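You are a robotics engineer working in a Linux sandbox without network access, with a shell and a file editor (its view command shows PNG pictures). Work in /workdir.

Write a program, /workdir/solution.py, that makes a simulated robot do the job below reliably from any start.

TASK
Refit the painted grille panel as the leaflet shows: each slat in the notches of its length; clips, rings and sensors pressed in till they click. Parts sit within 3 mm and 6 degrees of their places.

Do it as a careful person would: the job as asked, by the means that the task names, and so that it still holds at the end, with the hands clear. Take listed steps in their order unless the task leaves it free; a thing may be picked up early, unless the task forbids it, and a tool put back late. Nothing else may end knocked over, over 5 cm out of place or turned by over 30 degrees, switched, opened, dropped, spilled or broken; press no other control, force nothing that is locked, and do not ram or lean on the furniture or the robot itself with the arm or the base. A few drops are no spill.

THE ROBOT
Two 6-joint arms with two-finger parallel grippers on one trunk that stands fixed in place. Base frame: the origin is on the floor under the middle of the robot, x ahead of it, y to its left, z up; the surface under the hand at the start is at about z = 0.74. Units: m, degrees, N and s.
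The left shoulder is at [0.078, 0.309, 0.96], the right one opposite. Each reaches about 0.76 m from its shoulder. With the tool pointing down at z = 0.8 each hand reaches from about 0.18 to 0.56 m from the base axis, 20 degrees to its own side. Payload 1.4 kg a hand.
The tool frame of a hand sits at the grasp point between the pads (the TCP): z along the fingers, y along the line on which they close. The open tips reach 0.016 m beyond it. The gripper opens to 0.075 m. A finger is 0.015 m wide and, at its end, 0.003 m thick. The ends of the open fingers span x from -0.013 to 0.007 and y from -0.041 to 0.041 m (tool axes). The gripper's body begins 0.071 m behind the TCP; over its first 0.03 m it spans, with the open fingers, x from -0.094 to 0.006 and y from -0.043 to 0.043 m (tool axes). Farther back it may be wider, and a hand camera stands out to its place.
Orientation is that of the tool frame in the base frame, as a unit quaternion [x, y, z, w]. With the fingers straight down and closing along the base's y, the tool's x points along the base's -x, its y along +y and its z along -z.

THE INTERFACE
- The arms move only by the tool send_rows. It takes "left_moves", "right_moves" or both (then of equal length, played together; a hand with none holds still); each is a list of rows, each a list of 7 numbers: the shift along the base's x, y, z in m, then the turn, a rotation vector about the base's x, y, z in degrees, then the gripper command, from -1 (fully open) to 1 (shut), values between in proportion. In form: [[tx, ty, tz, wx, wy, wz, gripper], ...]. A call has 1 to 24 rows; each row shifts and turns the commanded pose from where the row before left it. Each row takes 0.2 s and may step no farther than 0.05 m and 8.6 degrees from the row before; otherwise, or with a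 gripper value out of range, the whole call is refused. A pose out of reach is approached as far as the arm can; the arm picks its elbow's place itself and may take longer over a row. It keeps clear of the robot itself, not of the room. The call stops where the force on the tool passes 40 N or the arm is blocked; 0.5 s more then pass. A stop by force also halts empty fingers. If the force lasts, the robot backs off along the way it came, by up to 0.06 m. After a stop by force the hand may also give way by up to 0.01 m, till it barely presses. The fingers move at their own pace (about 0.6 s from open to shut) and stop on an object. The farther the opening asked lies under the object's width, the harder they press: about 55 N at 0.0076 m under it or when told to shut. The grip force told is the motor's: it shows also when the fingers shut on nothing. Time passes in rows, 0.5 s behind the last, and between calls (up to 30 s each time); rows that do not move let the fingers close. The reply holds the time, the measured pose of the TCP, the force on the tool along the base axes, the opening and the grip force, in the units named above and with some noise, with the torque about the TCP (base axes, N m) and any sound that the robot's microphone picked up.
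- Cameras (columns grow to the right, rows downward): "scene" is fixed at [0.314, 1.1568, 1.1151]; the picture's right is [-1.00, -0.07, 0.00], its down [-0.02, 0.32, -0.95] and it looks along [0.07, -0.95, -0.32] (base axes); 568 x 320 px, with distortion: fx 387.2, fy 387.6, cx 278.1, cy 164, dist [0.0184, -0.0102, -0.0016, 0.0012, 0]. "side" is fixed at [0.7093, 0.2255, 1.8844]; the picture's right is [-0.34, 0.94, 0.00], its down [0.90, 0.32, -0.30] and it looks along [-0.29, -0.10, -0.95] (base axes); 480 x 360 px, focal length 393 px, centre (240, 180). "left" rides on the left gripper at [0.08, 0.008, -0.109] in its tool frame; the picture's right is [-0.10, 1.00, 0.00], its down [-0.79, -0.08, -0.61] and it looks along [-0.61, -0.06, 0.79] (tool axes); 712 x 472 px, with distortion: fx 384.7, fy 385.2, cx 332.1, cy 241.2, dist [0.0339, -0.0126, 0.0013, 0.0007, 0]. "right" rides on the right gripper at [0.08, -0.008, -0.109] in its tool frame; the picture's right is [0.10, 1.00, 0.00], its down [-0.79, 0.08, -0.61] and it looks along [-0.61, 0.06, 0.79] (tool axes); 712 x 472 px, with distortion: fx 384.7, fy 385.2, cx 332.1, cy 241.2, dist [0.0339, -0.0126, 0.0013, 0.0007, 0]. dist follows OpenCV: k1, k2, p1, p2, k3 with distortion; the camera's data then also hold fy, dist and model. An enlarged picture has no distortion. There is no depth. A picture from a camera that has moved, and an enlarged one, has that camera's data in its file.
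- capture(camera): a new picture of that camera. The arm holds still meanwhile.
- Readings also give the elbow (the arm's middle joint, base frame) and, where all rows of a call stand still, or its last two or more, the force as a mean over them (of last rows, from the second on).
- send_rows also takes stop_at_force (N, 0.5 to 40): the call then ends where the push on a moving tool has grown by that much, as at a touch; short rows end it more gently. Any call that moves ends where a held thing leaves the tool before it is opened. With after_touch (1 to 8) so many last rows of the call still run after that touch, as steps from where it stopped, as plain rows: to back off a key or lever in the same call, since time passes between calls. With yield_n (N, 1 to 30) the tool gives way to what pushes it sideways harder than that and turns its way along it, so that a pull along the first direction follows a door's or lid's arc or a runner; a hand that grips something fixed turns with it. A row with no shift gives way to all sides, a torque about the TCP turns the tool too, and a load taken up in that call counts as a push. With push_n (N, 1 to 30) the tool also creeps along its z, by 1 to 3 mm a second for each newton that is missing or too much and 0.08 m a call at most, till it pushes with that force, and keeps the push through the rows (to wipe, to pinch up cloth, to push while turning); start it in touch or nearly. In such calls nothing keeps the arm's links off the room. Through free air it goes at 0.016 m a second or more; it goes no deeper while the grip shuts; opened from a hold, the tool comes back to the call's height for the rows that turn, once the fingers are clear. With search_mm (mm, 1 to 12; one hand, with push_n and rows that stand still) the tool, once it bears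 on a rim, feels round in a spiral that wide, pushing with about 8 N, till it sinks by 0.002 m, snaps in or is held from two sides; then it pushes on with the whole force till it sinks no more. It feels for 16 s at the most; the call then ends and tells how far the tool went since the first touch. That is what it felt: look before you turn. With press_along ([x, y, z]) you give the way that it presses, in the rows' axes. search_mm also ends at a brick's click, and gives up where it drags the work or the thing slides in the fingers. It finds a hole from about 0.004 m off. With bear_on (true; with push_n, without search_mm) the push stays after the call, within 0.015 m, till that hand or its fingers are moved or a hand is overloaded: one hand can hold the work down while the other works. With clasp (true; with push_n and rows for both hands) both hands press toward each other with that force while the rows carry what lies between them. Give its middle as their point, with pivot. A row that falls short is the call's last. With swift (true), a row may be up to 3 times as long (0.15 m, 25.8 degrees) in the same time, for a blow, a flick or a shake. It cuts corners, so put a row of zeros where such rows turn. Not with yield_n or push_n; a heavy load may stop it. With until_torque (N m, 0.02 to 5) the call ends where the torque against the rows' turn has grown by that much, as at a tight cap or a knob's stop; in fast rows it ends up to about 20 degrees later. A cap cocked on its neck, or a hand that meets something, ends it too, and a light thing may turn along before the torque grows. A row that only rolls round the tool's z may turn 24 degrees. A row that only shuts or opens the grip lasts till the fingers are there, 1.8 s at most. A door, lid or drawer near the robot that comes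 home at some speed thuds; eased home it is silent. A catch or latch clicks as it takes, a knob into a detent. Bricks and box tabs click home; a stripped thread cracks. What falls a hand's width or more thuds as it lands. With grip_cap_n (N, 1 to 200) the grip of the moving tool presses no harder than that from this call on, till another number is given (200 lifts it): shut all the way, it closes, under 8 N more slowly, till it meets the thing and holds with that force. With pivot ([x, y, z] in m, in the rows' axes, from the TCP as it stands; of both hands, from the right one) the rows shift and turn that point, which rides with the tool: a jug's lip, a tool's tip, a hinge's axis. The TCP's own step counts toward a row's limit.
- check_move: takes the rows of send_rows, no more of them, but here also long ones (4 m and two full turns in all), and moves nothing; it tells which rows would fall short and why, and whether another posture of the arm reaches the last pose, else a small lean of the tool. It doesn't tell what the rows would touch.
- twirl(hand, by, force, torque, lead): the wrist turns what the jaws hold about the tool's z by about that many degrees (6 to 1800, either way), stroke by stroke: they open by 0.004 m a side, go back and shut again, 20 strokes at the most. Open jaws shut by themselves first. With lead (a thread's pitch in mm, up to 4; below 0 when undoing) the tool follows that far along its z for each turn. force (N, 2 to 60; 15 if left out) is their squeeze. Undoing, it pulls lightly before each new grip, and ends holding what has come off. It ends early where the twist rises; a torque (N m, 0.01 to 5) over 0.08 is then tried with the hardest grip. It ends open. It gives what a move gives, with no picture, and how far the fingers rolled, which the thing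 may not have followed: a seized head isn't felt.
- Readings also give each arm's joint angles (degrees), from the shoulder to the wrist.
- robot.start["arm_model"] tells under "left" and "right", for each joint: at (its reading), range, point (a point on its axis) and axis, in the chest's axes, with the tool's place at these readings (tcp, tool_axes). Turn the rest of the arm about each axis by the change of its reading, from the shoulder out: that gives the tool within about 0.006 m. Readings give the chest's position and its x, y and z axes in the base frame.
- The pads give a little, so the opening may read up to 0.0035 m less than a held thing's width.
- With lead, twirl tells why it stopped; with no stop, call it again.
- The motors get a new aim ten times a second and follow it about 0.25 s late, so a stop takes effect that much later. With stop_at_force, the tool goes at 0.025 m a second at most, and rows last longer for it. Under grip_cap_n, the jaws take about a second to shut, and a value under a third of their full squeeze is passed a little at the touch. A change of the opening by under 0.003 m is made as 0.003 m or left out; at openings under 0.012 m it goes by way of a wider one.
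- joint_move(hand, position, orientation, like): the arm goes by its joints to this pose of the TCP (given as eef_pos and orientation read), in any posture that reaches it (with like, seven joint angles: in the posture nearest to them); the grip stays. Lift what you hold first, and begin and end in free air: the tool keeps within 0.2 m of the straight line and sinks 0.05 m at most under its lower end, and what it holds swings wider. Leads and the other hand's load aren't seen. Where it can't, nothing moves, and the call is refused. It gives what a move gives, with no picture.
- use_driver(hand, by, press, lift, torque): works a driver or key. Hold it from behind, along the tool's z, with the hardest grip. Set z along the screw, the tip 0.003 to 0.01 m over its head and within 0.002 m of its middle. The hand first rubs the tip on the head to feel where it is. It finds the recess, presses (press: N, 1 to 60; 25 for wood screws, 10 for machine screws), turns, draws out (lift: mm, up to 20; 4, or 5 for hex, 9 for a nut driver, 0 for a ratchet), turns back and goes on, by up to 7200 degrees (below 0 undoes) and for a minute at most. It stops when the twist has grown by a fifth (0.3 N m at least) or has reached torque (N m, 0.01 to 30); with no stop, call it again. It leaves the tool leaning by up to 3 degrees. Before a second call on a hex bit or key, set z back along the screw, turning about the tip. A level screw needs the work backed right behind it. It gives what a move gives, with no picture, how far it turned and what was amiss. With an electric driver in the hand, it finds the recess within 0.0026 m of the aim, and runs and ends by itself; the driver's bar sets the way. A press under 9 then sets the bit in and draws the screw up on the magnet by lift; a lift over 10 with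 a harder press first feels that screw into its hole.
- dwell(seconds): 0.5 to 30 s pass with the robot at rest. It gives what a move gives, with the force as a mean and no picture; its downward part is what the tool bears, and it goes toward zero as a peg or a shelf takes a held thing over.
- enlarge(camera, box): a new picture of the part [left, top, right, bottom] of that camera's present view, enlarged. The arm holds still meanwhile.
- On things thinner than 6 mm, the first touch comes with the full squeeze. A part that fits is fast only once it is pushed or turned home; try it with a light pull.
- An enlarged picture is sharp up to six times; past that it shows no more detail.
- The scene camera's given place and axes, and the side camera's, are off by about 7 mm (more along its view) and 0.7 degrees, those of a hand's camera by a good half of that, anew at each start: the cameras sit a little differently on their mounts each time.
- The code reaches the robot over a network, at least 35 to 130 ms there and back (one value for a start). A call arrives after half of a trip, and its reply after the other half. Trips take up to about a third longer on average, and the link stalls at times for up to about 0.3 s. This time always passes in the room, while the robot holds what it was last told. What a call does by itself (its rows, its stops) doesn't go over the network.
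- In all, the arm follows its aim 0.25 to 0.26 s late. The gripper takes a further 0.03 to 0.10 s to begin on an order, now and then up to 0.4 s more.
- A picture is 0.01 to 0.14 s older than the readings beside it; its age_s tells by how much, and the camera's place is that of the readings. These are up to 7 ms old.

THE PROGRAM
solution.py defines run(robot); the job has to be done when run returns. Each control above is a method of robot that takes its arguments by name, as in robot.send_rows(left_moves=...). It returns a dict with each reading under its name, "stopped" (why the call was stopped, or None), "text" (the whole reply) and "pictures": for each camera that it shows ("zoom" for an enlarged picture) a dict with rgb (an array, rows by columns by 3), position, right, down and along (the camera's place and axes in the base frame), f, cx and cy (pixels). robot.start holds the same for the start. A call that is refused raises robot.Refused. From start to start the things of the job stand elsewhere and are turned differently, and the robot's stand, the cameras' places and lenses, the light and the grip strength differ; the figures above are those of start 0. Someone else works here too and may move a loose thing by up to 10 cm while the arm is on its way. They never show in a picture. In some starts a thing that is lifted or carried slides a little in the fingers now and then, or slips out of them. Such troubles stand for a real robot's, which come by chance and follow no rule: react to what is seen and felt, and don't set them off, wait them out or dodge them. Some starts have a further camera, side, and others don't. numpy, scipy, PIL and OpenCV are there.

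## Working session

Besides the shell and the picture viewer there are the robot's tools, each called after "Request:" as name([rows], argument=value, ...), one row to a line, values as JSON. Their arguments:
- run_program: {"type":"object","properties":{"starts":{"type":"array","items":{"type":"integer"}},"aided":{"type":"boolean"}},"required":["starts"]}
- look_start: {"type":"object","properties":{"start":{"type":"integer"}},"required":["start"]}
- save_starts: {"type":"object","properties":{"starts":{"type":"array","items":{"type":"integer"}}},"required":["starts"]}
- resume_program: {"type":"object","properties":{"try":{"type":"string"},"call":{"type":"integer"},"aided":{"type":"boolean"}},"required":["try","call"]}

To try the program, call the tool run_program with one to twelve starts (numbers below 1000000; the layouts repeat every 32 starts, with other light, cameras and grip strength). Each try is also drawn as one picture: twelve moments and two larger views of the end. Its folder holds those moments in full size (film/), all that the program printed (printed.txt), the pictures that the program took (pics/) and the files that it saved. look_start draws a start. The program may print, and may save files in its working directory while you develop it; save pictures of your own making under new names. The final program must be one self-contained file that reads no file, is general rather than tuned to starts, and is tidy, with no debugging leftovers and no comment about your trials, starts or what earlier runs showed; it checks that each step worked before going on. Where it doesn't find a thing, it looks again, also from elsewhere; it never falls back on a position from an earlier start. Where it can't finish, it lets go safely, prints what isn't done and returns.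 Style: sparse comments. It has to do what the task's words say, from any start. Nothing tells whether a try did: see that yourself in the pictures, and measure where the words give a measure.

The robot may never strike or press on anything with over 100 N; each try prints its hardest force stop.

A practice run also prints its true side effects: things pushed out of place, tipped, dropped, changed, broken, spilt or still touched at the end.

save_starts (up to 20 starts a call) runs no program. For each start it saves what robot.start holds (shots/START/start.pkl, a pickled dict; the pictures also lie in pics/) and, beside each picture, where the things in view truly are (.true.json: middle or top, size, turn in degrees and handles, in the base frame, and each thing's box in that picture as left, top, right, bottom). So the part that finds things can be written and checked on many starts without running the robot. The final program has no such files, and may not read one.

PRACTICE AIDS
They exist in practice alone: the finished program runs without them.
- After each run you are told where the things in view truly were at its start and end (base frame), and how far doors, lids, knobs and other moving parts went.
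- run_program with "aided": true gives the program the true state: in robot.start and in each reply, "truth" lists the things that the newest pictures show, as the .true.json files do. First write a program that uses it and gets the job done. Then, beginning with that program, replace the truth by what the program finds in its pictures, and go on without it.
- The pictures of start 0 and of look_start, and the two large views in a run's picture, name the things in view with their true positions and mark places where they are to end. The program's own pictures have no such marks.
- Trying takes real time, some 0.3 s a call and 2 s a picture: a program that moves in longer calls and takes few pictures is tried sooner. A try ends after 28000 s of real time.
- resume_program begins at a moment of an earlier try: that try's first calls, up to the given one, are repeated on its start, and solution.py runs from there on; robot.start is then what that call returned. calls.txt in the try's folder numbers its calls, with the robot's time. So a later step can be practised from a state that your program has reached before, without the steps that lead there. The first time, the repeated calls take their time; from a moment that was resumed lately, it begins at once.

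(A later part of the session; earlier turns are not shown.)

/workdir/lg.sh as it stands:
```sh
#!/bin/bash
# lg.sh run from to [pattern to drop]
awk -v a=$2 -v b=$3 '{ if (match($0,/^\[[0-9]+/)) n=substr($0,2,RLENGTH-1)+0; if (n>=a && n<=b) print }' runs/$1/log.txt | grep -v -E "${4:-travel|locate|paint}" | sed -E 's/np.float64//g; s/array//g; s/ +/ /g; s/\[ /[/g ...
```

Request:
run_program(starts=[102,103,99,105,108,109,110,111,3201,3202,3204,3210], aided=true)

```text
start 102: the program ran to its end; ended at 1032 s after 603 calls; force stops 0; side effects: none; picture: runs/020_start102/film.png
truly, at the start (base frame, m): shortest slat middle [0.36, -0.017, 0.751], turned -98.0 degrees; short slat middle [0.368, 0.263, 0.751], turned -88.0 degrees; long slat middle [0.425, 0.037, 0.751], turned -93.0 degrees; longest slat middle [0.295, 0.217, 0.751], turned -88.0 degrees; side trim middle [0.415, 0.609, 0.748], turned -150.0 degrees; fog light middle [0.446, 0.43, 0.757], turned 105.0 degrees; side trim middle [0.499, -0.182, 0.748], turned 92.0 degrees; fog light middle [0.656, 0.107, 0.757], turned -27.0 degrees; fog light ring middle [0.574, 0.56, 0.747], turned 39.0 degrees; fog light ring middle [0.687, -0.198, 0.747], turned -80.0 degrees; parking sensor middle [0.361, 0.423, 0.753], turned -127.0 degrees; parking sensor middle [0.414, 0.319, 0.753], turned 127.0 degrees; push clip middle [0.337, -0.154, 0.749], turned -19.0 degrees; push clip middle [0.415, -0.253, 0.749], turned -102.0 degrees; push clip middle [0.32, -0.239, 0.749], turned -117.0 degrees; push clip middle [0.67, -0.027, 0.749], turned 127.0 degrees
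truly, at the end (base frame, m): shortest slat middle [0.49, 0.152, 0.771], turned -90.0 degrees; short slat middle [0.516, 0.152, 0.771], turned 90.0 degrees; long slat middle [0.542, 0.152, 0.771], turned -90.0 degrees; longest slat middle [0.568, 0.15, 0.771], turned 90.0 degrees; side trim middle [0.528, 0.26, 0.778], turned 104.0 degrees; fog light middle [0.55, 0.332, 0.771], turned -157.0 degrees; side trim middle [0.529, 0.041, 0.778], turned 76.0 degrees; fog light middle [0.553, -0.029, 0.771], turned -14.0 degrees; fog light ring middle [0.55, 0.332, 0.777], turned 10.0 degrees; fog light ring middle [0.552, -0.03, 0.777], turned -60.0 degrees; parking sensor middle [0.485, 0.317, 0.767], turned -126.0 degrees; parking sensor middle [0.486, -0.015, 0.767], turned -165.0 degrees; push clip middle [0.473, 0.055, 0.776], turned -177.0 degrees; push clip middle [0.586, 0.275, 0.776], turned 128.0 degrees; push clip middle [0.587, 0.027, 0.776], turned 161.0 degrees; push clip middle [0.472, 0.246, 0.776], turned -165.0 degrees
Trying again: a push clip can't be reached as planned.
Trying again: a push clip can't be reached as planned.
Trying again: a push clip was put back.
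Trying again: a push clip was put back.
Trying again: a fog light ring isn't where it was.

start 103: the program ran to its end; ended at 1191 s after 707 calls; force stops 0; side effects: none; picture: runs/020_start103/film.png
truly, at the start (base frame, m): shortest slat middle [0.347, -0.038, 0.751], turned -90.0 degrees; short slat middle [0.347, 0.247, 0.751], turned -83.0 degrees; long slat middle [0.309, -0.026, 0.751], turned -95.0 degrees; longest slat middle [0.406, 0.229, 0.751], turned -92.0 degrees; side trim middle [0.347, 0.466, 0.748], turned 165.0 degrees; fog light middle [0.498, 0.536, 0.757], turned -85.0 degrees; side trim middle [0.384, -0.238, 0.748], turned 173.0 degrees; fog light middle [0.67, -0.026, 0.757], turned 94.0 degrees; fog light ring middle [0.664, 0.199, 0.747], turned -87.0 degrees; fog light ring middle [0.493, -0.387, 0.747], turned 164.0 degrees; parking sensor middle [0.636, 0.562, 0.753], turned -128.0 degrees; parking sensor middle [0.654, 0.314, 0.753], turned 33.0 degrees; push clip middle [0.607, -0.244, 0.749], turned 176.0 degrees; push clip middle [0.663, -0.084, 0.749], turned -140.0 degrees; push clip middle [0.579, -0.147, 0.75], turned -50.0 degrees; push clip middle [0.5, -0.23, 0.749], turned 134.0 degrees
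truly, at the end (base frame, m): shortest slat middle [0.491, 0.101, 0.771], turned -90.0 degrees; short slat middle [0.517, 0.101, 0.771], turned -90.0 degrees; long slat middle [0.543, 0.101, 0.771], turned -90.0 degrees; longest slat middle [0.569, 0.101, 0.771], turned -90.0 degrees; side trim middle [0.53, 0.211, 0.778], turned 104.0 degrees; fog light middle [0.552, 0.282, 0.771], turned 94.0 degrees; side trim middle [0.53, -0.009, 0.778], turned 76.0 degrees; fog light middle [0.553, -0.081, 0.771], turned 71.0 degrees; fog light ring middle [0.552, 0.282, 0.777], turned -86.0 degrees; fog light ring middle [0.553, -0.08, 0.777], turned -174.0 degrees; parking sensor middle [0.486, 0.266, 0.767], turned -159.0 degrees; parking sensor middle [0.487, -0.066, 0.767], turned 33.0 degrees; push clip middle [0.473, 0.196, 0.776], turned -11.0 degrees; push clip middle [0.473, 0.005, 0.776], turned 174.0 degrees; push clip middle [0.587, -0.024, 0.776], turned 123.0 degrees; push clip middle [0.587, 0.225, 0.776], turned 169.0 degrees
Trying again: a push clip can't be reached as planned.
Trying again: a push clip isn't where it was.
Trying again: a fog light slipped out of the fingers.
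Trying again: a fog light can't be put in place with this hold.
Trying again: a fog light was put back.

start 99: the program ran to its end; ended at 999 s after 617 calls; force stops 0; side effects: none; picture: runs/020_start99/film.png
truly, at the start (base frame, m): shortest slat middle [0.358, -0.236, 0.751], turned 172.0 degrees; short slat middle [0.248, 0.105, 0.751], turned -84.0 degrees; long slat middle [0.351, 0.088, 0.751], turned -83.0 degrees; longest slat middle [0.357, 0.377, 0.751], turned 13.0 degrees; side trim middle [0.647, 0.514, 0.748], turned 119.0 degrees; fog light middle [0.617, 0.293, 0.757], turned 179.0 degrees; side trim middle [0.704, -0.275, 0.748], turned 43.0 degrees; fog light middle [0.613, 0.054, 0.757], turned -176.0 degrees; fog light ring middle [0.734, 0.392, 0.747], turned -111.0 degrees; fog light ring middle [0.569, -0.223, 0.747], turned -94.0 degrees; parking sensor middle [0.418, 0.469, 0.753], turned 91.0 degrees; parking sensor middle [0.351, 0.484, 0.753], turned -21.0 degrees; push clip middle [0.564, -0.412, 0.749], turned -106.0 degrees; push clip middle [0.266, -0.301, 0.749], turned -164.0 degrees; push clip middle [0.369, -0.084, 0.749], turned -151.0 degrees; push clip middle [0.307, -0.342, 0.749], turned 159.0 degrees
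truly, at the end (base frame, m): shortest slat middle [0.441, 0.1, 0.771], turned -89.0 degrees; short slat middle [0.467, 0.1, 0.771], turned -89.0 degrees; long slat middle [0.493, 0.1, 0.771], turned -89.0 degrees; longest slat middle [0.52, 0.101, 0.771], turned -89.0 degrees; side trim middle [0.482, -0.009, 0.778], turned 76.0 degrees; fog light middle [0.499, 0.282, 0.771], turned -150.0 degrees; side trim middle [0.478, 0.211, 0.778], turned 105.0 degrees; fog light middle [0.505, -0.079, 0.771], turned 147.0 degrees; fog light ring middle [0.499, 0.282, 0.777], turned -112.0 degrees; fog light ring middle [0.504, -0.08, 0.777], turned -75.0 degrees; parking sensor middle [0.438, -0.066, 0.767], turned -60.0 degrees; parking sensor middle [0.434, 0.266, 0.767], turned -20.0 degrees; push clip middle [0.424, 0.004, 0.776], turned 167.0 degrees; push clip middle [0.535, 0.226, 0.776], turned -176.0 degrees; push clip middle [0.422, 0.196, 0.776], turned -164.0 degrees; push clip middle [0.539, -0.023, 0.776], turned -111.0 degrees
Trying again: a push clip can't be reached as planned.

start 105: the program ran to its end; ended at 1072 s after 627 calls; force stops 0; side effects: none; picture: runs/020_start105/film.png
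truly, at the start (base frame, m): shortest slat middle [0.287, 0.063, 0.751], turned -91.0 degrees; short slat middle [0.321, 0.249, 0.751], turned -91.0 degrees; long slat middle [0.23, 0.003, 0.751], turned -81.0 degrees; longest slat middle [0.259, 0.328, 0.751], turned -84.0 degrees; side trim middle [0.254, 0.501, 0.748], turned -97.0 degrees; fog light middle [0.367, 0.578, 0.757], turned -11.0 degrees; side trim middle [0.251, -0.239, 0.748], turned 39.0 degrees; fog light middle [0.346, -0.103, 0.757], turned -23.0 degrees; fog light ring middle [0.516, 0.559, 0.747], turned -2.0 degrees; fog light ring middle [0.497, -0.093, 0.747], turned -99.0 degrees; parking sensor middle [0.473, 0.498, 0.753], turned -98.0 degrees; parking sensor middle [0.245, 0.603, 0.753], turned -105.0 degrees; push clip middle [0.586, -0.181, 0.749], turned 18.0 degrees; push clip middle [0.425, -0.119, 0.749], turned -17.0 degrees; push clip middle [0.35, -0.263, 0.749], turned 144.0 degrees; push clip middle [0.6, -0.054, 0.749], turned -92.0 degrees
truly, at the end (base frame, m): shortest slat middle [0.391, 0.2, 0.771], turned -90.0 degrees; short slat middle [0.417, 0.199, 0.771], turned 90.0 degrees; long slat middle [0.443, 0.2, 0.771], turned -90.0 degrees; longest slat middle [0.47, 0.199, 0.771], turned 90.0 degrees; side trim middle [0.431, 0.31, 0.778], turned -76.0 degrees; fog light middle [0.452, 0.019, 0.771], turned -3.0 degrees; side trim middle [0.43, 0.09, 0.778], turned -104.0 degrees; fog light middle [0.452, 0.38, 0.771], turned -33.0 degrees; fog light ring middle [0.453, 0.381, 0.777], turned -123.0 degrees; fog light ring middle [0.451, 0.019, 0.777], turned -29.0 degrees; parking sensor middle [0.385, 0.034, 0.767], turned -99.0 degrees; parking sensor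 middle [0.387, 0.366, 0.767], turned -106.0 degrees; push clip middle [0.373, 0.104, 0.776], turned 156.0 degrees; push clip middle [0.374, 0.296, 0.776], turned 97.0 degrees; push clip middle [0.487, 0.075, 0.776], turned 179.0 degrees; push clip middle [0.488, 0.324, 0.776], turned 164.0 degrees
Trying again: a push clip can't be put in place with this hold.
Trying again: a push clip was put back.

start 108: the program ran to its end; ended at 1019 s after 607 calls; force stops 0; side effects: none; picture: runs/020_start108/film.png
truly, at the start (base frame, m): shortest slat middle [0.267, 0.184, 0.751], turned 94.0 degrees; short slat middle [0.225, 0.445, 0.751], turned -91.0 degrees; long slat middle [0.213, 0.076, 0.751], turned -94.0 degrees; longest slat middle [0.32, 0.326, 0.751], turned 92.0 degrees; side trim middle [0.281, 0.654, 0.748], turned 37.0 degrees; fog light middle [0.372, 0.544, 0.757], turned -87.0 degrees; side trim middle [0.25, -0.145, 0.748], turned -10.0 degrees; fog light middle [0.292, -0.007, 0.757], turned 88.0 degrees; fog light ring middle [0.433, 0.711, 0.747], turned 147.0 degrees; fog light ring middle [0.43, -0.049, 0.747], turned 95.0 degrees; parking sensor middle [0.27, 0.347, 0.753], turned -120.0 degrees; parking sensor middle [0.555, 0.544, 0.753], turned -122.0 degrees; push clip middle [0.573, -0.138, 0.749], turned -173.0 degrees; push clip middle [0.484, -0.234, 0.749], turned -172.0 degrees; push clip middle [0.564, 0.11, 0.749], turned -31.0 degrees; push clip middle [0.341, -0.077, 0.749], turned -79.0 degrees
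truly, at the end (base frame, m): shortest slat middle [0.391, 0.251, 0.771], turned -90.0 degrees; short slat middle [0.417, 0.252, 0.771], turned 90.0 degrees; long slat middle [0.443, 0.252, 0.771], turned -90.0 degrees; longest slat middle [0.469, 0.251, 0.771], turned -90.0 degrees; side trim middle [0.431, 0.141, 0.778], turned -104.0 degrees; fog light middle [0.451, 0.432, 0.771], turned -85.0 degrees; side trim middle [0.43, 0.361, 0.778], turned 105.0 degrees; fog light middle [0.453, 0.07, 0.771], turned 140.0 degrees; fog light ring middle [0.453, 0.07, 0.777], turned 106.0 degrees; fog light ring middle [0.451, 0.432, 0.777], turned 94.0 degrees; parking sensor middle [0.387, 0.085, 0.767], turned -121.0 degrees; parking sensor middle [0.385, 0.417, 0.767], turned -145.0 degrees; push clip middle [0.486, 0.376, 0.776], turned -132.0 degrees; push clip middle [0.488, 0.127, 0.776], turned -165.0 degrees; push clip middle [0.374, 0.155, 0.776], turned -131.0 degrees; push clip middle [0.373, 0.346, 0.776], turned 112.0 degrees
Trying again: a longest slat can't be told from the others.
Trying again: a fog light isn't where it was.

start 109: the program ran to its end; ended at 1056 s after 616 calls; force stops 0; side effects: none; picture: runs/020_start109/film.png
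truly, at the start (base frame, m): shortest slat middle [0.252, 0.043, 0.751], turned -92.0 degrees; short slat middle [0.217, 0.272, 0.751], turned -95.0 degrees; long slat middle [0.189, 0.03, 0.751], turned -87.0 degrees; longest slat middle [0.538, 0.246, 0.751], turned 80.0 degrees; side trim middle [0.399, 0.564, 0.748], turned 13.0 degrees; fog light middle [0.172, 0.552, 0.757], turned 56.0 degrees; side trim middle [0.321, -0.167, 0.748], turned -70.0 degrees; fog light middle [0.567, -0.139, 0.757], turned 4.0 degrees; fog light ring middle [0.49, 0.444, 0.747], turned -42.0 degrees; fog light ring middle [0.338, -0.312, 0.747], turned -130.0 degrees; parking sensor middle [0.264, 0.412, 0.753], turned 18.0 degrees; parking sensor middle [0.244, 0.558, 0.753], turned 122.0 degrees; push clip middle [0.503, -0.048, 0.749], turned -105.0 degrees; push clip middle [0.463, -0.355, 0.749], turned 159.0 degrees; push clip middle [0.539, -0.206, 0.749], turned 126.0 degrees; push clip middle [0.428, -0.297, 0.749], turned 161.0 degrees
truly, at the end (base frame, m): shortest slat middle [0.342, 0.15, 0.771], turned -89.0 degrees; short slat middle [0.368, 0.149, 0.771], turned -90.0 degrees; long slat middle [0.394, 0.149, 0.771], turned -89.0 degrees; longest slat middle [0.419, 0.15, 0.771], turned -89.0 degrees; side trim middle [0.379, 0.26, 0.778], turned -75.0 degrees; fog light middle [0.401, 0.33, 0.771], turned 53.0 degrees; side trim middle [0.382, 0.04, 0.778], turned -104.0 degrees; fog light middle [0.404, -0.031, 0.771], turned -14.0 degrees; fog light ring middle [0.401, 0.331, 0.777], turned -42.0 degrees; fog light ring middle [0.404, -0.031, 0.777], turned -129.0 degrees; parking sensor middle [0.338, -0.017, 0.767], turned 16.0 degrees; parking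 sensor middle [0.335, 0.315, 0.767], turned 120.0 degrees; push clip middle [0.436, 0.274, 0.776], turned -179.0 degrees; push clip middle [0.438, 0.026, 0.776], turned -164.0 degrees; push clip middle [0.324, 0.053, 0.776], turned -138.0 degrees; push clip middle [0.323, 0.245, 0.776], turned -133.0 degrees
Trying again: a shortest slat isn't in its seat.
Trying again: a fog light slipped out of the fingers.

start 110: the program ran to its end; ended at 1119 s after 642 calls; force stops 0; side effects: none; picture: runs/020_start110/film.png
truly, at the start (base frame, m): shortest slat middle [0.302, 0.062, 0.751], turned -91.0 degrees; short slat middle [0.327, 0.31, 0.751], turned -85.0 degrees; long slat middle [0.345, 0.026, 0.751], turned 97.0 degrees; longest slat middle [0.402, 0.349, 0.751], turned -106.0 degrees; side trim middle [0.423, 0.599, 0.748], turned 167.0 degrees; fog light middle [0.707, 0.444, 0.757], turned -166.0 degrees; side trim middle [0.335, -0.232, 0.748], turned -165.0 degrees; fog light middle [0.451, -0.321, 0.757], turned -15.0 degrees; fog light ring middle [0.57, 0.626, 0.747], turned -16.0 degrees; fog light ring middle [0.482, -0.144, 0.747], turned 138.0 degrees; parking sensor middle [0.642, 0.277, 0.753], turned 163.0 degrees; parking sensor middle [0.629, 0.485, 0.753], turned 119.0 degrees; push clip middle [0.588, -0.184, 0.749], turned 7.0 degrees; push clip middle [0.739, -0.181, 0.749], turned -161.0 degrees; push clip middle [0.419, 0.027, 0.749], turned 160.0 degrees; push clip middle [0.554, -0.351, 0.749], turned 93.0 degrees
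truly, at the end (base frame, m): shortest slat middle [0.491, 0.15, 0.771], turned -89.0 degrees; short slat middle [0.518, 0.151, 0.771], turned 91.0 degrees; long slat middle [0.543, 0.151, 0.771], turned 91.0 degrees; longest slat middle [0.569, 0.152, 0.771], turned 90.0 degrees; side trim middle [0.532, 0.04, 0.778], turned 77.0 degrees; fog light middle [0.549, 0.332, 0.771], turned -176.0 degrees; side trim middle [0.529, 0.26, 0.778], turned -76.0 degrees; fog light middle [0.555, -0.031, 0.771], turned 14.0 degrees; fog light ring middle [0.55, 0.332, 0.777], turned -34.0 degrees; fog light ring middle [0.554, -0.03, 0.777], turned 169.0 degrees; parking sensor middle [0.484, 0.316, 0.767], turned 164.0 degrees; parking sensor middle [0.488, -0.016, 0.767], turned 101.0 degrees; push clip middle [0.474, 0.054, 0.776], turned 160.0 degrees; push clip middle [0.585, 0.275, 0.776], turned 92.0 degrees; push clip middle [0.589, 0.027, 0.776], turned -164.0 degrees; push clip middle [0.472, 0.245, 0.776], turned -161.0 degrees
Trying again: a push clip can't be reached as planned.
Trying again: a push clip was put back.
Trying again: a fog light isn't where it was.

start 111: the program ran to its end; ended at 915 s after 539 calls; force stops 0; side effects: none; picture: runs/020_start111/film.png
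truly, at the start (base frame, m): shortest slat middle [0.346, 0.071, 0.751], turned -83.0 degrees; short slat middle [0.24, 0.304, 0.751], turned -91.0 degrees; long slat middle [0.282, 0.043, 0.751], turned 94.0 degrees; longest slat middle [0.308, 0.347, 0.751], turned -92.0 degrees; side trim middle [0.427, 0.518, 0.748], turned -102.0 degrees; fog light middle [0.707, 0.477, 0.757], turned 160.0 degrees; side trim middle [0.333, -0.278, 0.748], turned -100.0 degrees; fog light middle [0.512, -0.084, 0.757], turned -49.0 degrees; fog light ring middle [0.34, 0.612, 0.747], turned 79.0 degrees; fog light ring middle [0.608, 0.211, 0.747], turned -94.0 degrees; parking sensor middle [0.624, 0.474, 0.753], turned -175.0 degrees; parking sensor middle [0.606, 0.633, 0.753], turned 89.0 degrees; push clip middle [0.322, -0.141, 0.749], turned -56.0 degrees; push clip middle [0.628, -0.127, 0.749], turned -168.0 degrees; push clip middle [0.627, -0.047, 0.749], turned -173.0 degrees; push clip middle [0.441, -0.122, 0.749], turned -32.0 degrees
truly, at the end (base frame, m): shortest slat middle [0.441, 0.201, 0.771], turned -89.0 degrees; short slat middle [0.467, 0.201, 0.771], turned 91.0 degrees; long slat middle [0.493, 0.202, 0.771], turned 91.0 degrees; longest slat middle [0.519, 0.202, 0.771], turned 91.0 degrees; side trim middle [0.479, 0.311, 0.778], turned -75.0 degrees; fog light middle [0.499, 0.382, 0.771], turned 141.0 degrees; side trim middle [0.482, 0.091, 0.778], turned -103.0 degrees; fog light middle [0.505, 0.021, 0.771], turned -21.0 degrees; fog light ring middle [0.5, 0.382, 0.777], turned 79.0 degrees; fog light ring middle [0.504, 0.02, 0.777], turned -82.0 degrees; parking sensor middle [0.434, 0.366, 0.767], turned 176.0 degrees; parking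 sensor middle [0.438, 0.034, 0.767], turned 72.0 degrees; push clip middle [0.539, 0.077, 0.776], turned -179.0 degrees; push clip middle [0.535, 0.326, 0.776], turned 91.0 degrees; push clip middle [0.422, 0.296, 0.776], turned 173.0 degrees; push clip middle [0.424, 0.104, 0.776], turned -177.0 degrees
Trying again: a push clip isn't where it was.

start 3201: the program ran to its end; ended at 4856 s after 2698 calls; force stops 9, the hardest at 47 N; side effects: none; picture: runs/020_start3201/film.png
truly, at the start (base frame, m): shortest slat middle [0.357, -0.069, 0.751], turned -94.0 degrees; short slat middle [0.313, 0.195, 0.751], turned -90.0 degrees; long slat middle [0.314, -0.07, 0.751], turned -86.0 degrees; longest slat middle [0.381, 0.199, 0.751], turned 80.0 degrees; side trim middle [0.454, 0.422, 0.748], turned 161.0 degrees; fog light middle [0.691, 0.403, 0.757], turned 78.0 degrees; side trim middle [0.463, -0.209, 0.748], turned -80.0 degrees; fog light middle [0.646, -0.118, 0.757], turned 179.0 degrees; fog light ring middle [0.533, 0.587, 0.747], turned 144.0 degrees; fog light ring middle [0.443, -0.417, 0.747], turned 172.0 degrees; parking sensor middle [0.621, 0.483, 0.753], turned -68.0 degrees; parking sensor middle [0.389, 0.496, 0.753], turned 68.0 degrees; push clip middle [0.398, -0.12, 0.749], turned -114.0 degrees; push clip middle [0.643, -0.171, 0.749], turned -174.0 degrees; push clip middle [0.557, -0.361, 0.749], turned -149.0 degrees; push clip middle [0.345, -0.258, 0.749], turned -147.0 degrees
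truly, at the end (base frame, m): shortest slat middle [0.492, 0.099, 0.771], turned -90.0 degrees; short slat middle [0.414, 0.175, 0.745], turned -82.0 degrees; long slat middle [0.543, 0.099, 0.771], turned -90.0 degrees; longest slat middle [0.569, 0.099, 0.771], turned 90.0 degrees; side trim middle [0.529, 0.209, 0.778], turned 105.0 degrees; fog light middle [0.656, 0.402, 0.757], turned 78.0 degrees; side trim middle [0.531, -0.011, 0.778], turned -103.0 degrees; fog light middle [0.554, -0.081, 0.771], turned 169.0 degrees; fog light ring middle [0.551, 0.28, 0.777], turned 118.0 degrees; fog light ring middle [0.554, -0.082, 0.777], turned 130.0 degrees; parking sensor middle [0.485, 0.265, 0.767], turned -78.0 degrees; parking sensor middle [0.488, -0.067, 0.767], turned 42.0 degrees; push clip middle [0.474, 0.003, 0.776], turned -142.0 degrees; push clip middle [0.588, -0.025, 0.776], turned -155.0 degrees; push clip middle [0.586, 0.224, 0.776], turned -156.0 degrees; push clip middle [0.439, 0.263, 0.758], turned -88.0 degrees
n: a short slat wasn't gripped.
Trying again: a short slat isn't where it was.
Trying again: a short slat lies where it can't be taken.
FAILED a slat can't be found or fitted
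Trying again: a side trim was dropped on purpose.
Trying again: a push clip was dropped on purpose.
Trying again: a push clip isn't where it was.
Trying again: a push clip can't be reached as planned.
Trying again: a push clip lies where it can't be taken.
Trying again: a push clip can't be reached as planned.
Trying again: a push clip can't be reached as planned.
Trying again: a push clip can't be reached as planned.
Trying again: a push clip can't be reached as planned.
Trying again: a push clip can't be reached as planned.
Trying again: a push clip can't be reached as planned.
Trying again: a push clip can't be reached as planned.
Trying again: a push clip wasn't gripped.
Trying again: a push clip isn't where it was.
Trying again: a push clip slipped out of the fingers.
Trying again: a push clip wasn't gripped.
Trying again: a push clip lies where it can't be taken.
Trying again: a push clip wasn't gripped.
Trying again: the hand was stopped on its way.
Trying again: a push clip isn't where it was.
FAILED a push clip can't be found or fitted
Trying again: a fog light was dropped on purpose.
Trying again: a fog light has turned in the fingers.
Trying again: a fog light was put back.
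Trying again: a fog light can't be put in place with this hold.
Trying again: a fog light was put back.
Trying again: a fog light can't be put in place with this hold.
Trying again: a fog light was put back.
Trying again: a fog light can't be put in place with this hold.
Trying again: a fog light was put back.
Trying again: a fog light can't be put in place with this hold.
Trying again: a fog light was put back.
Trying again: a fog light lies askew in the fingers.
Trying again: a fog light was put back.
Trying again: a fog light won't go in.
Trying again: a fog light was put back.
Trying again: a fog light can't be put in place with this hold.
Trying again: a fog light was put back.
Trying again: a fog light can't be put in place with this hold.
FAILED a fog light can't be found or fitted
Trying again: a fog light ring was dropped on purpose.
Trying again: a parking sensor was dropped on purpose.
Trying again: a parking sensor can't be put in place with this hold.
Trying again: a parking sensor was put back.
Trying again: a parking sensor isn't in its seat.
Trying again: a parking sensor wasn't gripped.

start 3202: the program ran to its end; ended at 1904 s after 1070 calls; force stops 0; side effects: none; picture: runs/020_start3202/film.png
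truly, at the start (base frame, m): shortest slat middle [0.315, 0.131, 0.751], turned -88.0 degrees; short slat middle [0.257, 0.38, 0.751], turned -101.0 degrees; long slat middle [0.276, 0.022, 0.751], turned -85.0 degrees; longest slat middle [0.35, 0.383, 0.751], turned -87.0 degrees; side trim middle [0.376, 0.61, 0.748], turned 4.0 degrees; fog light middle [0.574, 0.525, 0.757], turned 93.0 degrees; side trim middle [0.577, -0.249, 0.748], turned -70.0 degrees; fog light middle [0.617, 0.31, 0.757], turned 142.0 degrees; fog light ring middle [0.483, 0.575, 0.747], turned -165.0 degrees; fog light ring middle [0.67, 0.021, 0.747], turned -93.0 degrees; parking sensor middle [0.539, 0.721, 0.753], turned -67.0 degrees; parking sensor middle [0.454, 0.663, 0.753], turned -72.0 degrees; push clip middle [0.377, 0.041, 0.749], turned -160.0 degrees; push clip middle [0.594, 0.045, 0.749], turned -137.0 degrees; push clip middle [0.368, 0.11, 0.749], turned 178.0 degrees; push clip middle [0.688, -0.107, 0.749], turned -15.0 degrees
truly, at the end (base frame, m): shortest slat middle [0.441, 0.249, 0.771], turned 90.0 degrees; short slat middle [0.467, 0.25, 0.771], turned -91.0 degrees; long slat middle [0.493, 0.249, 0.771], turned 90.0 degrees; longest slat middle [0.519, 0.248, 0.771], turned -90.0 degrees; side trim middle [0.481, 0.359, 0.778], turned -77.0 degrees; fog light middle [0.501, 0.069, 0.771], turned 85.0 degrees; side trim middle [0.479, 0.139, 0.778], turned 76.0 degrees; fog light middle [0.502, 0.43, 0.771], turned 102.0 degrees; fog light ring middle [0.503, 0.43, 0.777], turned -6.0 degrees; fog light ring middle [0.501, 0.068, 0.777], turned 10.0 degrees; parking sensor middle [0.436, 0.415, 0.767], turned 174.0 degrees; parking sensor middle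 [0.435, 0.083, 0.767], turned -91.0 degrees; push clip middle [0.422, 0.154, 0.776], turned -173.0 degrees; push clip middle [0.423, 0.345, 0.776], turned -147.0 degrees; push clip middle [0.537, 0.373, 0.776], turned -158.0 degrees; push clip middle [0.536, 0.125, 0.776], turned -110.0 degrees
Trying again: a long slat was dropped on purpose.
Trying again: a long slat was put back.
Trying again: a side trim was dropped on purpose.
Trying again: a side trim was put back.
Trying again: a push clip won't go in.
Trying again: a push clip was put back.
Trying again: a push clip can't be reached as planned.
Trying again: a push clip was put back.
Trying again: a push clip was dropped on purpose.
Trying again: a push clip wasn't gripped.
Trying again: a push clip was put back.
Trying again: a fog light was dropped on purpose.
Trying again: a fog light ring was dropped on purpose.
Trying again: a fog light ring was put back.
Trying again: a parking sensor was dropped on purpose.
Trying again: a parking sensor was put back.
Trying again: a parking sensor isn't where it was.
Trying again: a parking sensor isn't where it was.

start 3204: the program ran to its end; ended at 3030 s after 1911 calls; force stops 1, the hardest at 45 N; side effects: none; picture: runs/020_start3204/film.png
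truly, at the start (base frame, m): shortest slat middle [0.291, -0.039, 0.751], turned -82.0 degrees; short slat middle [0.212, 0.177, 0.751], turned -84.0 degrees; long slat middle [0.224, -0.106, 0.751], turned -96.0 degrees; longest slat middle [0.29, 0.205, 0.751], turned -88.0 degrees; side trim middle [0.261, 0.43, 0.748], turned -78.0 degrees; fog light middle [0.386, 0.493, 0.757], turned 114.0 degrees; side trim middle [0.342, -0.198, 0.748], turned 95.0 degrees; fog light middle [0.667, -0.177, 0.757], turned 71.0 degrees; fog light ring middle [0.507, 0.427, 0.747], turned -150.0 degrees; fog light ring middle [0.534, -0.21, 0.747], turned 68.0 degrees; parking sensor middle [0.419, 0.393, 0.753], turned 117.0 degrees; parking sensor middle [0.319, 0.528, 0.753], turned 89.0 degrees; push clip middle [0.512, -0.367, 0.749], turned 132.0 degrees; push clip middle [0.232, -0.25, 0.749], turned -59.0 degrees; push clip middle [0.545, -0.051, 0.749], turned 102.0 degrees; push clip middle [0.342, -0.338, 0.749], turned -93.0 degrees
truly, at the end (base frame, m): shortest slat middle [0.392, 0.1, 0.771], turned -90.0 degrees; short slat middle [0.418, 0.099, 0.771], turned -90.0 degrees; long slat middle [0.443, 0.099, 0.771], turned -90.0 degrees; longest slat middle [0.469, 0.099, 0.771], turned -90.0 degrees; side trim middle [0.431, 0.21, 0.778], turned -76.0 degrees; fog light middle [0.452, 0.28, 0.771], turned 114.0 degrees; side trim middle [0.43, -0.011, 0.778], turned 76.0 degrees; fog light middle [0.565, -0.1, 0.757], turned 75.0 degrees; fog light ring middle [0.452, 0.28, 0.777], turned 160.0 degrees; fog light ring middle [0.452, -0.082, 0.777], turned 19.0 degrees; parking sensor middle [0.386, -0.067, 0.767], turned 168.0 degrees; parking sensor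 middle [0.386, 0.265, 0.767], turned 78.0 degrees; push clip middle [0.487, 0.224, 0.776], turned 170.0 degrees; push clip middle [0.374, 0.195, 0.777], turned 173.0 degrees; push clip middle [0.487, -0.025, 0.776], turned -80.0 degrees; push clip middle [0.459, -0.078, 0.757], turned 121.0 degrees
Trying again: a longest slat was dropped on purpose.
Trying again: a longest slat isn't where it was.
Trying again: a longest slat was put back.
Trying again: a side trim was dropped on purpose.
Trying again: a push clip was dropped on purpose.
Trying again: a push clip can't be reached as planned.
Trying again: a push clip can't be reached as planned.
Trying again: a push clip lies where it can't be taken.
Trying again: a push clip wasn't gripped.
Trying again: a push clip wasn't gripped.
Trying again: a push clip wasn't gripped.
Trying again: a push clip wasn't gripped.
Trying again: a push clip wasn't gripped.
Trying again: a push clip wasn't gripped.
Trying again: a push clip wasn't gripped.
Trying again: a push clip lies where it can't be taken.
Trying again: a push clip lies where it can't be taken.
Trying again: a push clip wasn't gripped.
Trying again: a push clip lies where it can't be taken.
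Trying again: a push clip lies where it can't be taken.
Trying again: a push clip isn't where it was.
Trying again: a push clip wasn't gripped.
Trying again: a push clip wasn't gripped.
FAILED a push clip can't be found or fitted
Trying again: a fog light was dropped on purpose.
Trying again: a fog light won't go in.
Trying again: a fog light was put back.
Trying again: a fog light won't go in.
Trying again: a fog light was put back.
Trying again: a fog light won't go in.
Trying again: a fog light was put back.
Trying again: a fog light won't go in.
Trying again: a fog light was put back.
Trying again: a fog light won't go in.
Trying again: a fog light was put back.
Trying again: a fog light won't go in.
Trying again: a fog light was put back.
Trying again: a fog light won't go in.
Trying again: a fog light was put back.
Trying again: a fog light won't go in.
Trying again: a fog light was put back.
FAILED a fog light can't be found or fitted
Trying again: a fog light ring was dropped on purpose.
Trying again: a parking sensor was dropped on purpose.

start 3210: the program ran to its end; ended at 1926 s after 1034 calls; force stops 0; side effects: none; picture: runs/020_start3210/film.png
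truly, at the start (base frame, m): shortest slat middle [0.381, -0.033, 0.751], turned -92.0 degrees; short slat middle [0.353, 0.282, 0.751], turned 87.0 degrees; long slat middle [0.301, 0.096, 0.751], turned -85.0 degrees; longest slat middle [0.385, 0.29, 0.751], turned -90.0 degrees; side trim middle [0.642, 0.574, 0.748], turned 15.0 degrees; fog light middle [0.426, 0.512, 0.757], turned 118.0 degrees; side trim middle [0.327, -0.224, 0.748], turned 19.0 degrees; fog light middle [0.731, -0.205, 0.757], turned -156.0 degrees; fog light ring middle [0.543, 0.582, 0.747], turned -95.0 degrees; fog light ring middle [0.555, -0.334, 0.747], turned -70.0 degrees; parking sensor middle [0.422, 0.154, 0.753], turned 95.0 degrees; parking sensor middle [0.652, 0.334, 0.753], turned 61.0 degrees; push clip middle [0.425, 0.09, 0.749], turned -99.0 degrees; push clip middle [0.65, 0.057, 0.749], turned -130.0 degrees; push clip middle [0.396, -0.211, 0.749], turned 162.0 degrees; push clip middle [0.491, -0.159, 0.749], turned -123.0 degrees
truly, at the end (base frame, m): shortest slat middle [0.491, 0.151, 0.771], turned -90.0 degrees; short slat middle [0.517, 0.152, 0.771], turned -90.0 degrees; long slat middle [0.543, 0.152, 0.771], turned -90.0 degrees; longest slat middle [0.569, 0.15, 0.771], turned -90.0 degrees; side trim middle [0.531, 0.261, 0.778], turned -76.0 degrees; fog light middle [0.552, 0.332, 0.771], turned -151.0 degrees; side trim middle [0.531, 0.041, 0.778], turned 76.0 degrees; fog light middle [0.552, -0.03, 0.771], turned -168.0 degrees; fog light ring middle [0.551, 0.332, 0.777], turned -102.0 degrees; fog light ring middle [0.552, -0.03, 0.777], turned -12.0 degrees; parking sensor middle [0.485, 0.317, 0.767], turned 95.0 degrees; parking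 sensor middle [0.486, -0.015, 0.767], turned 79.0 degrees; push clip middle [0.473, 0.055, 0.776], turned 4.0 degrees; push clip middle [0.587, 0.027, 0.776], turned -146.0 degrees; push clip middle [0.587, 0.275, 0.776], turned 173.0 degrees; push clip middle [0.473, 0.247, 0.776], turned -136.0 degrees
Trying again: a long slat was dropped on purpose.
Trying again: a shortest slat isn't where it was.
Trying again: a long slat was put back.
Trying again: a side trim was dropped on purpose.
Trying again: a side trim was put back.
Trying again: a side trim slipped out of the fingers.
Trying again: a side trim slipped out of the fingers.
Trying again: a push clip was dropped on purpose.
Trying again: a push clip was put back.
Trying again: a fog light was dropped on purpose.
Trying again: a fog light ring was dropped on purpose.
Trying again: a parking sensor was dropped on purpose.
Trying again: a parking sensor can't be reached as planned.
Trying again: a parking sensor lies where it can't be taken.
Trying again: a parking sensor can't be reached as planned.
Trying again: a parking sensor isn't where it was.
Trying again: a parking sensor isn't where it was.
Trying again: a parking sensor isn't where it was.
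Trying again: a parking sensor was put back.
```

```bash
cd /workdir && grep -n -E "DROPPED|FAILED" runs/020_start3201/log.txt runs/020_start3204/log.txt | cut -c1-150; W=230 ./lg.sh 020_start3201 60 330 "travel|locate|paint|wider|stock|present|costs|SLID" | head -90
```

```text
runs/020_start3201/log.txt:70:[64 119s] DROPPED short slat 8 19 [-127.   48.   32.]
runs/020_start3201/log.txt:1029:[853 1971s] FAILED a slat can't be found or fitted
runs/020_start3201/log.txt:1075:[895 2060s] DROPPED side trim 13 18 [  -5. -140.   36.]
runs/020_start3201/log.txt:1129:[942 2159s] DROPPED push clip 32 33 [-57.  98.  30.]
runs/020_start3201/log.txt:1808:[1430 3154s] FAILED a push clip can't be found or fitted
runs/020_start3201/log.txt:1821:[1443 3174s] DROPPED fog light 10 11 [  22. -180.   31.]
runs/020_start3201/log.txt:2951:[2409 4377s] FAILED a fog light can't be found or fitted
runs/020_start3201/log.txt:2968:[2429 4411s] DROPPED fog light ring 9 24 [  -9. -424.   27.]
runs/020_start3201/log.txt:3058:[2498 4522s] DROPPED parking sensor 16 20 [-46. 183.  33.]
runs/020_start3204/log.txt:69:[66 113s] DROPPED longest slat 7 18 [-66.  65.  34.]
runs/020_start3204/log.txt:319:[281 578s] DROPPED side trim 9 21 [-67. 254.  31.]
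runs/020_start3204/log.txt:405:[356 720s] DROPPED push clip 46 56 [ -43. -164.   50.]
runs/020_start3204/log.txt:924:[734 1497s] FAILED a push clip can't be found or fitted
runs/020_start3204/log.txt:981:[780 1566s] DROPPED fog light 11 19 [ 106. -194.   37.]
runs/020_start3204/log.txt:1867:[1737 2766s] FAILED a fog light can't be found or fitted
runs/020_start3204/log.txt:1920:[1780 2826s] DROPPED fog light ring 11 15 [ 30. 192.  39.]
runs/020_start3204/log.txt:1974:[1822 2892s] DROPPED parking sensor 16 21 [-40. 200.  31.]
[60 114s] gripped 9.4
[62 116s] hold 0.72 52 [0.2 0.4 0.1 0.6 -0.0 -0.7] width 9.4 True
[62 116s] truth-est [2.7 -4.4 -0.2] z 0.775 tilt 0 est 0.7 yaw -1.5
[64 119s] DROPPED short slat 8 19 [-127.0 48.0 32.]
[64 119s] TROUBLE a short slat was dropped on purpose
[64 119s] truth-est [24.5 7.7 -57.] z 0.745 tilt 90 est 1.5 yaw -1.7
[70 130s] found [('short sla', True, 0.81, (0.75, 1.0, 200, 0.74, 188, 0.85), [-104.0, 64.0, -25.0], 89), ('longest s', False, 0.64, (0.72, 1.0, 71), [-149.0, 99.0, -19.0], 0), ('long slat', False, 0.41, (0.42, 1.0, 82), [-164.0, 
[70 130s] staging left 30 inf 0.0 [-120.0 -80.]
[70 130s] staging right 30 inf 0.0 [-120.0 -80.]
[70 130s] RESCUE short slat [inf inf] [-104.0 64.0 -25.] 0.02
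[70 130s] TROUBLE a short slat lies where it can't be taken
[70 130s] truth-est [1.8 -8.8 0.9] z 0.745 tilt 90 est 88.9 yaw -1.4
[76 150s] found [('short sla', False, 0.89, (0.9, 1.0, 104), [-104.0, 64.0, -25.0], 90), ('longest s', False, 0.72, (0.73, 1.0, 117), [-149.0, 99.0, -19.0], 0), ('shortest ', False, 0.42, (0.53, 1.0, 63), [-274.0, 14.0, -25.0], 90
[78 166s] identify [('long slat', (0.56), (1.0)), ('longest slat', (0.42), (1.0)), ('shortest slat', (0.37), (1.0)), ('short slat', (0.06), (1.0))]
[78 166s] take left long slat cost 0.2 tilt (6, -1, -86) miss [18.3 58.4 -95.2 -22.0 17.0 79.]
[80 170s] spot long slat 0.55 (0.55, 1.0, 110) moved [1.4 -1.4 -0.] True
[80 170s] take left long slat cost 0.2 tilt (6, -1, -87) miss [0.1 -2.0 1.0 -0.5 0.5 -0.3]
[83 173s] at part [-0.0 0.3 0.6 0.0 -0.5 0.]
[84 174s] gripped 9.4
[86 175s] hold 0.75 58 [-0.2 0.3 -0.1 0.4 0.1 -0.5] width 9.4 True
[86 175s] truth-est [-4.0 -4.3 -0.7] z 0.773 tilt 0 est 2.3 yaw -1.0
[86 175s] put 0.0 (6, 0, -90)
[88 180s] hold 0.79 25 [-0.1 -0.1 -0.0 -0.0 0.0 -0.1] width 9.4 True
[88 180s] truth-est [-0.6 -9.2 1.1] z 0.801 tilt 5 est 4.5 yaw -1.8
[94 190s] ENTERED long slat [-1.5 -0.4 2.4] [0.1 -2.4 0.7 -0.3 0.1 0.5] [-2.8 0.5 -0.5]
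[94 190s] truth-est [0.1 -11.0 2.] z 0.783 tilt 6 est 4.9 yaw -1.8
[97 205s] HEIGHT long slat -0.5 [1.2 2.7 -0.8 0.4 -0.3 0.9] [-4.3 -1.4 4.]
[97 205s] truth-est [-0.5 -11.8 2.1] z 0.771 tilt 1 est 0.3 yaw -2.2
[104 214s] SITS long slat [(0.37, 107, (0.9)), (0.51, 111, (2.3))] 1.0 [True, True]
[104 214s] truth-est [1.5 -8.9 1.3] z 0.771 tilt 0 est 0.4 yaw -1.3
[106 217s] identify [('short slat', 0.77, (1.0)), ('shortest slat', 0.67, (1.0)), ('longest slat', 0.54, (1.0))]
[106 217s] staging left 31 inf 0.2 [-200.0 100.]
[106 217s] staging right 31 inf 0.2 [-200.0 100.]
[106 217s] RESCUE short slat [inf inf] [-104.0 64.0 -25.] 0.0
[106 217s] TROUBLE a short slat lies where it can't be taken
[106 217s] truth-est [1.7 -8.2 0.5] z 0.745 tilt 90 est 90.1 yaw -0.9
[112 228s] found [('short sla', False, 0.87, (0.87, 1.0, 104), [-104.0, 64.0, -25.0], 90), ('longest s', False, 0.73, (0.74, 1.0, 112), [-149.0, 99.0, -19.0], 0)]
[114 244s] identify [('shortest slat', (0.53), (1.0)), ('short slat', (0.45), (1.0)), ('longest slat', (0.29), (1.0))]
[114 244s] take left shortest slat cost 1.4 tilt (0, -1, -93) miss [26.6 47.1 -97.1 -16.0 13.3 67.2]
[116 248s] spot shortest slat 0.51 (0.51, 1.0, 88) moved [-1.1 -1.5 -0.1] True
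[116 248s] take left shortest slat cost 1.4 tilt (0, -1, -95) miss [-2.2 -2.0 -1.7 -0.4 0.4 -0.6]
[121 253s] at part [-0.4 -0.1 1.8 0.1 -0.1 0.1]
[122 254s] gripped 9.4
[124 255s] hold 0.8 50 [0.4 0.2 0.1 0.4 -0.0 -0.6] width 9.4 True
[124 255s] truth-est [-2.3 -6.4 1.] z 0.775 tilt 1 est 2.0 yaw -1.2
[124 255s] put 1.2 (0, 0, -91)
[126 259s] hold 0.51 23 [-0.3 -0.0 -0.0 0.0 0.0 0.1] width 9.4 True
[126 259s] truth-est [0.4 -10.1 2.5] z 0.8 tilt 5 est 4.7 yaw -1.2
[130 267s] ENTERED shortest slat [-1.5 -0.6 1.9] [-0.3 -2.3 0.2 -0.4 0.0 0.3] [-1.5 -1.3 0.]
[130 267s] truth-est [0.8 -10.5 2.3] z 0.782 tilt 5 est 5.0 yaw -1.7
[133 282s] HEIGHT shortest slat -1.1 [-0.3 2.4 -1.2 0.1 -0.4 0.7] [1.3 -5.1 6.]
[133 282s] truth-est [1.2 -11.1 2.2] z 0.771 tilt 1 est 0.0 yaw -1.1
[141 295s] SITS shortest slat [(0.58, 158, (1.4)), (0.58, 169, (2.3))] 1.0 [True, True]
[141 295s] truth-est [0.7 -8.7 0.9] z 0.771 tilt 0 est 0.4 yaw -0.4
[143 299s] identify [('longest slat', 0.76, (1.0)), ('short slat', 0.66, (1.0))]
[143 299s] take left longest slat cost 1.7 tilt (18, 0, -101) miss [8.3 59.4 -97.6 -26.9 -15.3 -80.4]
[145 304s] spot longest slat 0.66 (0.66, 1.0, 111) moved [-1.1 -1.7 -0.] True
[145 304s] take left longest slat cost 1.7 tilt (18, 0, -101) miss [-0.0 -2.9 -1.3 0.1 -0.8 -0.4]
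[147 306s] at part [0.1 0.2 -0.3 -0.0 0.3 0.2]
[148 307s] gripped 9.4
[150 308s] hold 0.78 53 [0.1 0.3 0.3 0.2 -0.1 -0.6] width 9.4 True
[150 308s] truth-est [2.1 -7.3 -0.2] z 0.774 tilt 0 est 0.5 yaw -1.1
[150 308s] put 1.2 (18, 0, -91)
[152 313s] hold 0.78 30 [0.4 0.1 0.0 0.1 -0.0 0.4] width 9.4 True
[152 313s] truth-est [-0.0 -10.7 1.2] z 0.801 tilt 4 est 4.3 yaw -0.9
[158 322s] ENTERED longest slat [-2.6 -0.4 2.1] [-0.0 -1.1 0.7 -0.6 0.0 0.4] [-3.9 0.2 -1.4]
[158 322s] truth-est [0.5 -12.4 1.2] z 0.784 tilt 5 est 5.3 yaw -0.9
[161 338s] HEIGHT longest slat -0.8 [0.4 3.4 -0.5 -0.3 -0.1 0.7] [-0.6 -0.4 4.3]
[161 338s] truth-est [0.6 -12.8 2.] z 0.772 tilt 0 est 0.4 yaw -1.1
[169 350s] SITS longest slat [(0.52, 176, (1.1)), (0.51, 175, (1.1))] 1.0 [True, True]
[169 350s] truth-est [0.8 -9.3 0.4] z 0.771 tilt 0 est 0.3 yaw -0.4
[171 356s] identify [('short slat', 0.77, (1.0))]
[171 356s] staging left 34 inf 0.2 [-200.0 -200.]
[171 356s] staging right 34 inf 0.2 [-200.0 -200.]
[171 356s] RESCUE short slat [inf inf] [-103.0 64.0 -25.] 0.0
[171 356s] TROUBLE a short slat lies where it can't be taken
[171 356s] truth-est [1.6 -8.1 -0.4] z 0.745 tilt 90 est 90.2 yaw -0.8
[177 366s] found [('short sla', False, 0.88, (0.88, 1.0, 104), [-103.0, 64.0, -25.0], 90), ('short sla', True, 0.39, (0.81, 1.0, 101, 0.36, 31, 0.6), [23.0, -8.0, 7.0], 84)]
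[179 381s] identify [('short slat', 0.76, (1.0))]
[179 381s] staging left 34 inf 0.2 [-200.0 -200.]
[179 381s] staging right 34 inf 0.2 [-200.0 -200.]
[179 381s] RESCUE short slat [inf inf] [-103.0 65.0 -25.] 0.0
[179 381s] TROUBLE a short slat lies where it can't be taken
[179 381s] truth-est [1.6 -8.3 -0.3] z 0.745 tilt 90 est 90.1 yaw -0.7
[185 392s] found [('short sla', False, 0.86, (0.87, 1.0, 104), [-103.0, 64.0, -25.0], 90), ('short sla', True, 0.52, (0.81, 1.0, 98, 0.35, 47, 0.74), [23.0, -9.0, 7.0], 84)]
[185 392s] staging left 34 inf 0.2 [-200.0 -200.]
[185 392s] staging right 34 inf 0.2 [-200.0 -200.]
[185 392s] RESCUE short slat [8.6 9.8] [23.0 -9.0 7.] 0.1
[185 392s] take left short slat cost 8.6 tilt (0, 16, -89) miss [132.9 -47.1 -120.9 3.7 -15.9 -24.2]
[187 406s] spot short slat 0.73 (0.73, 1.0, 24) moved [0.5 -7.1 -0.2] True
```

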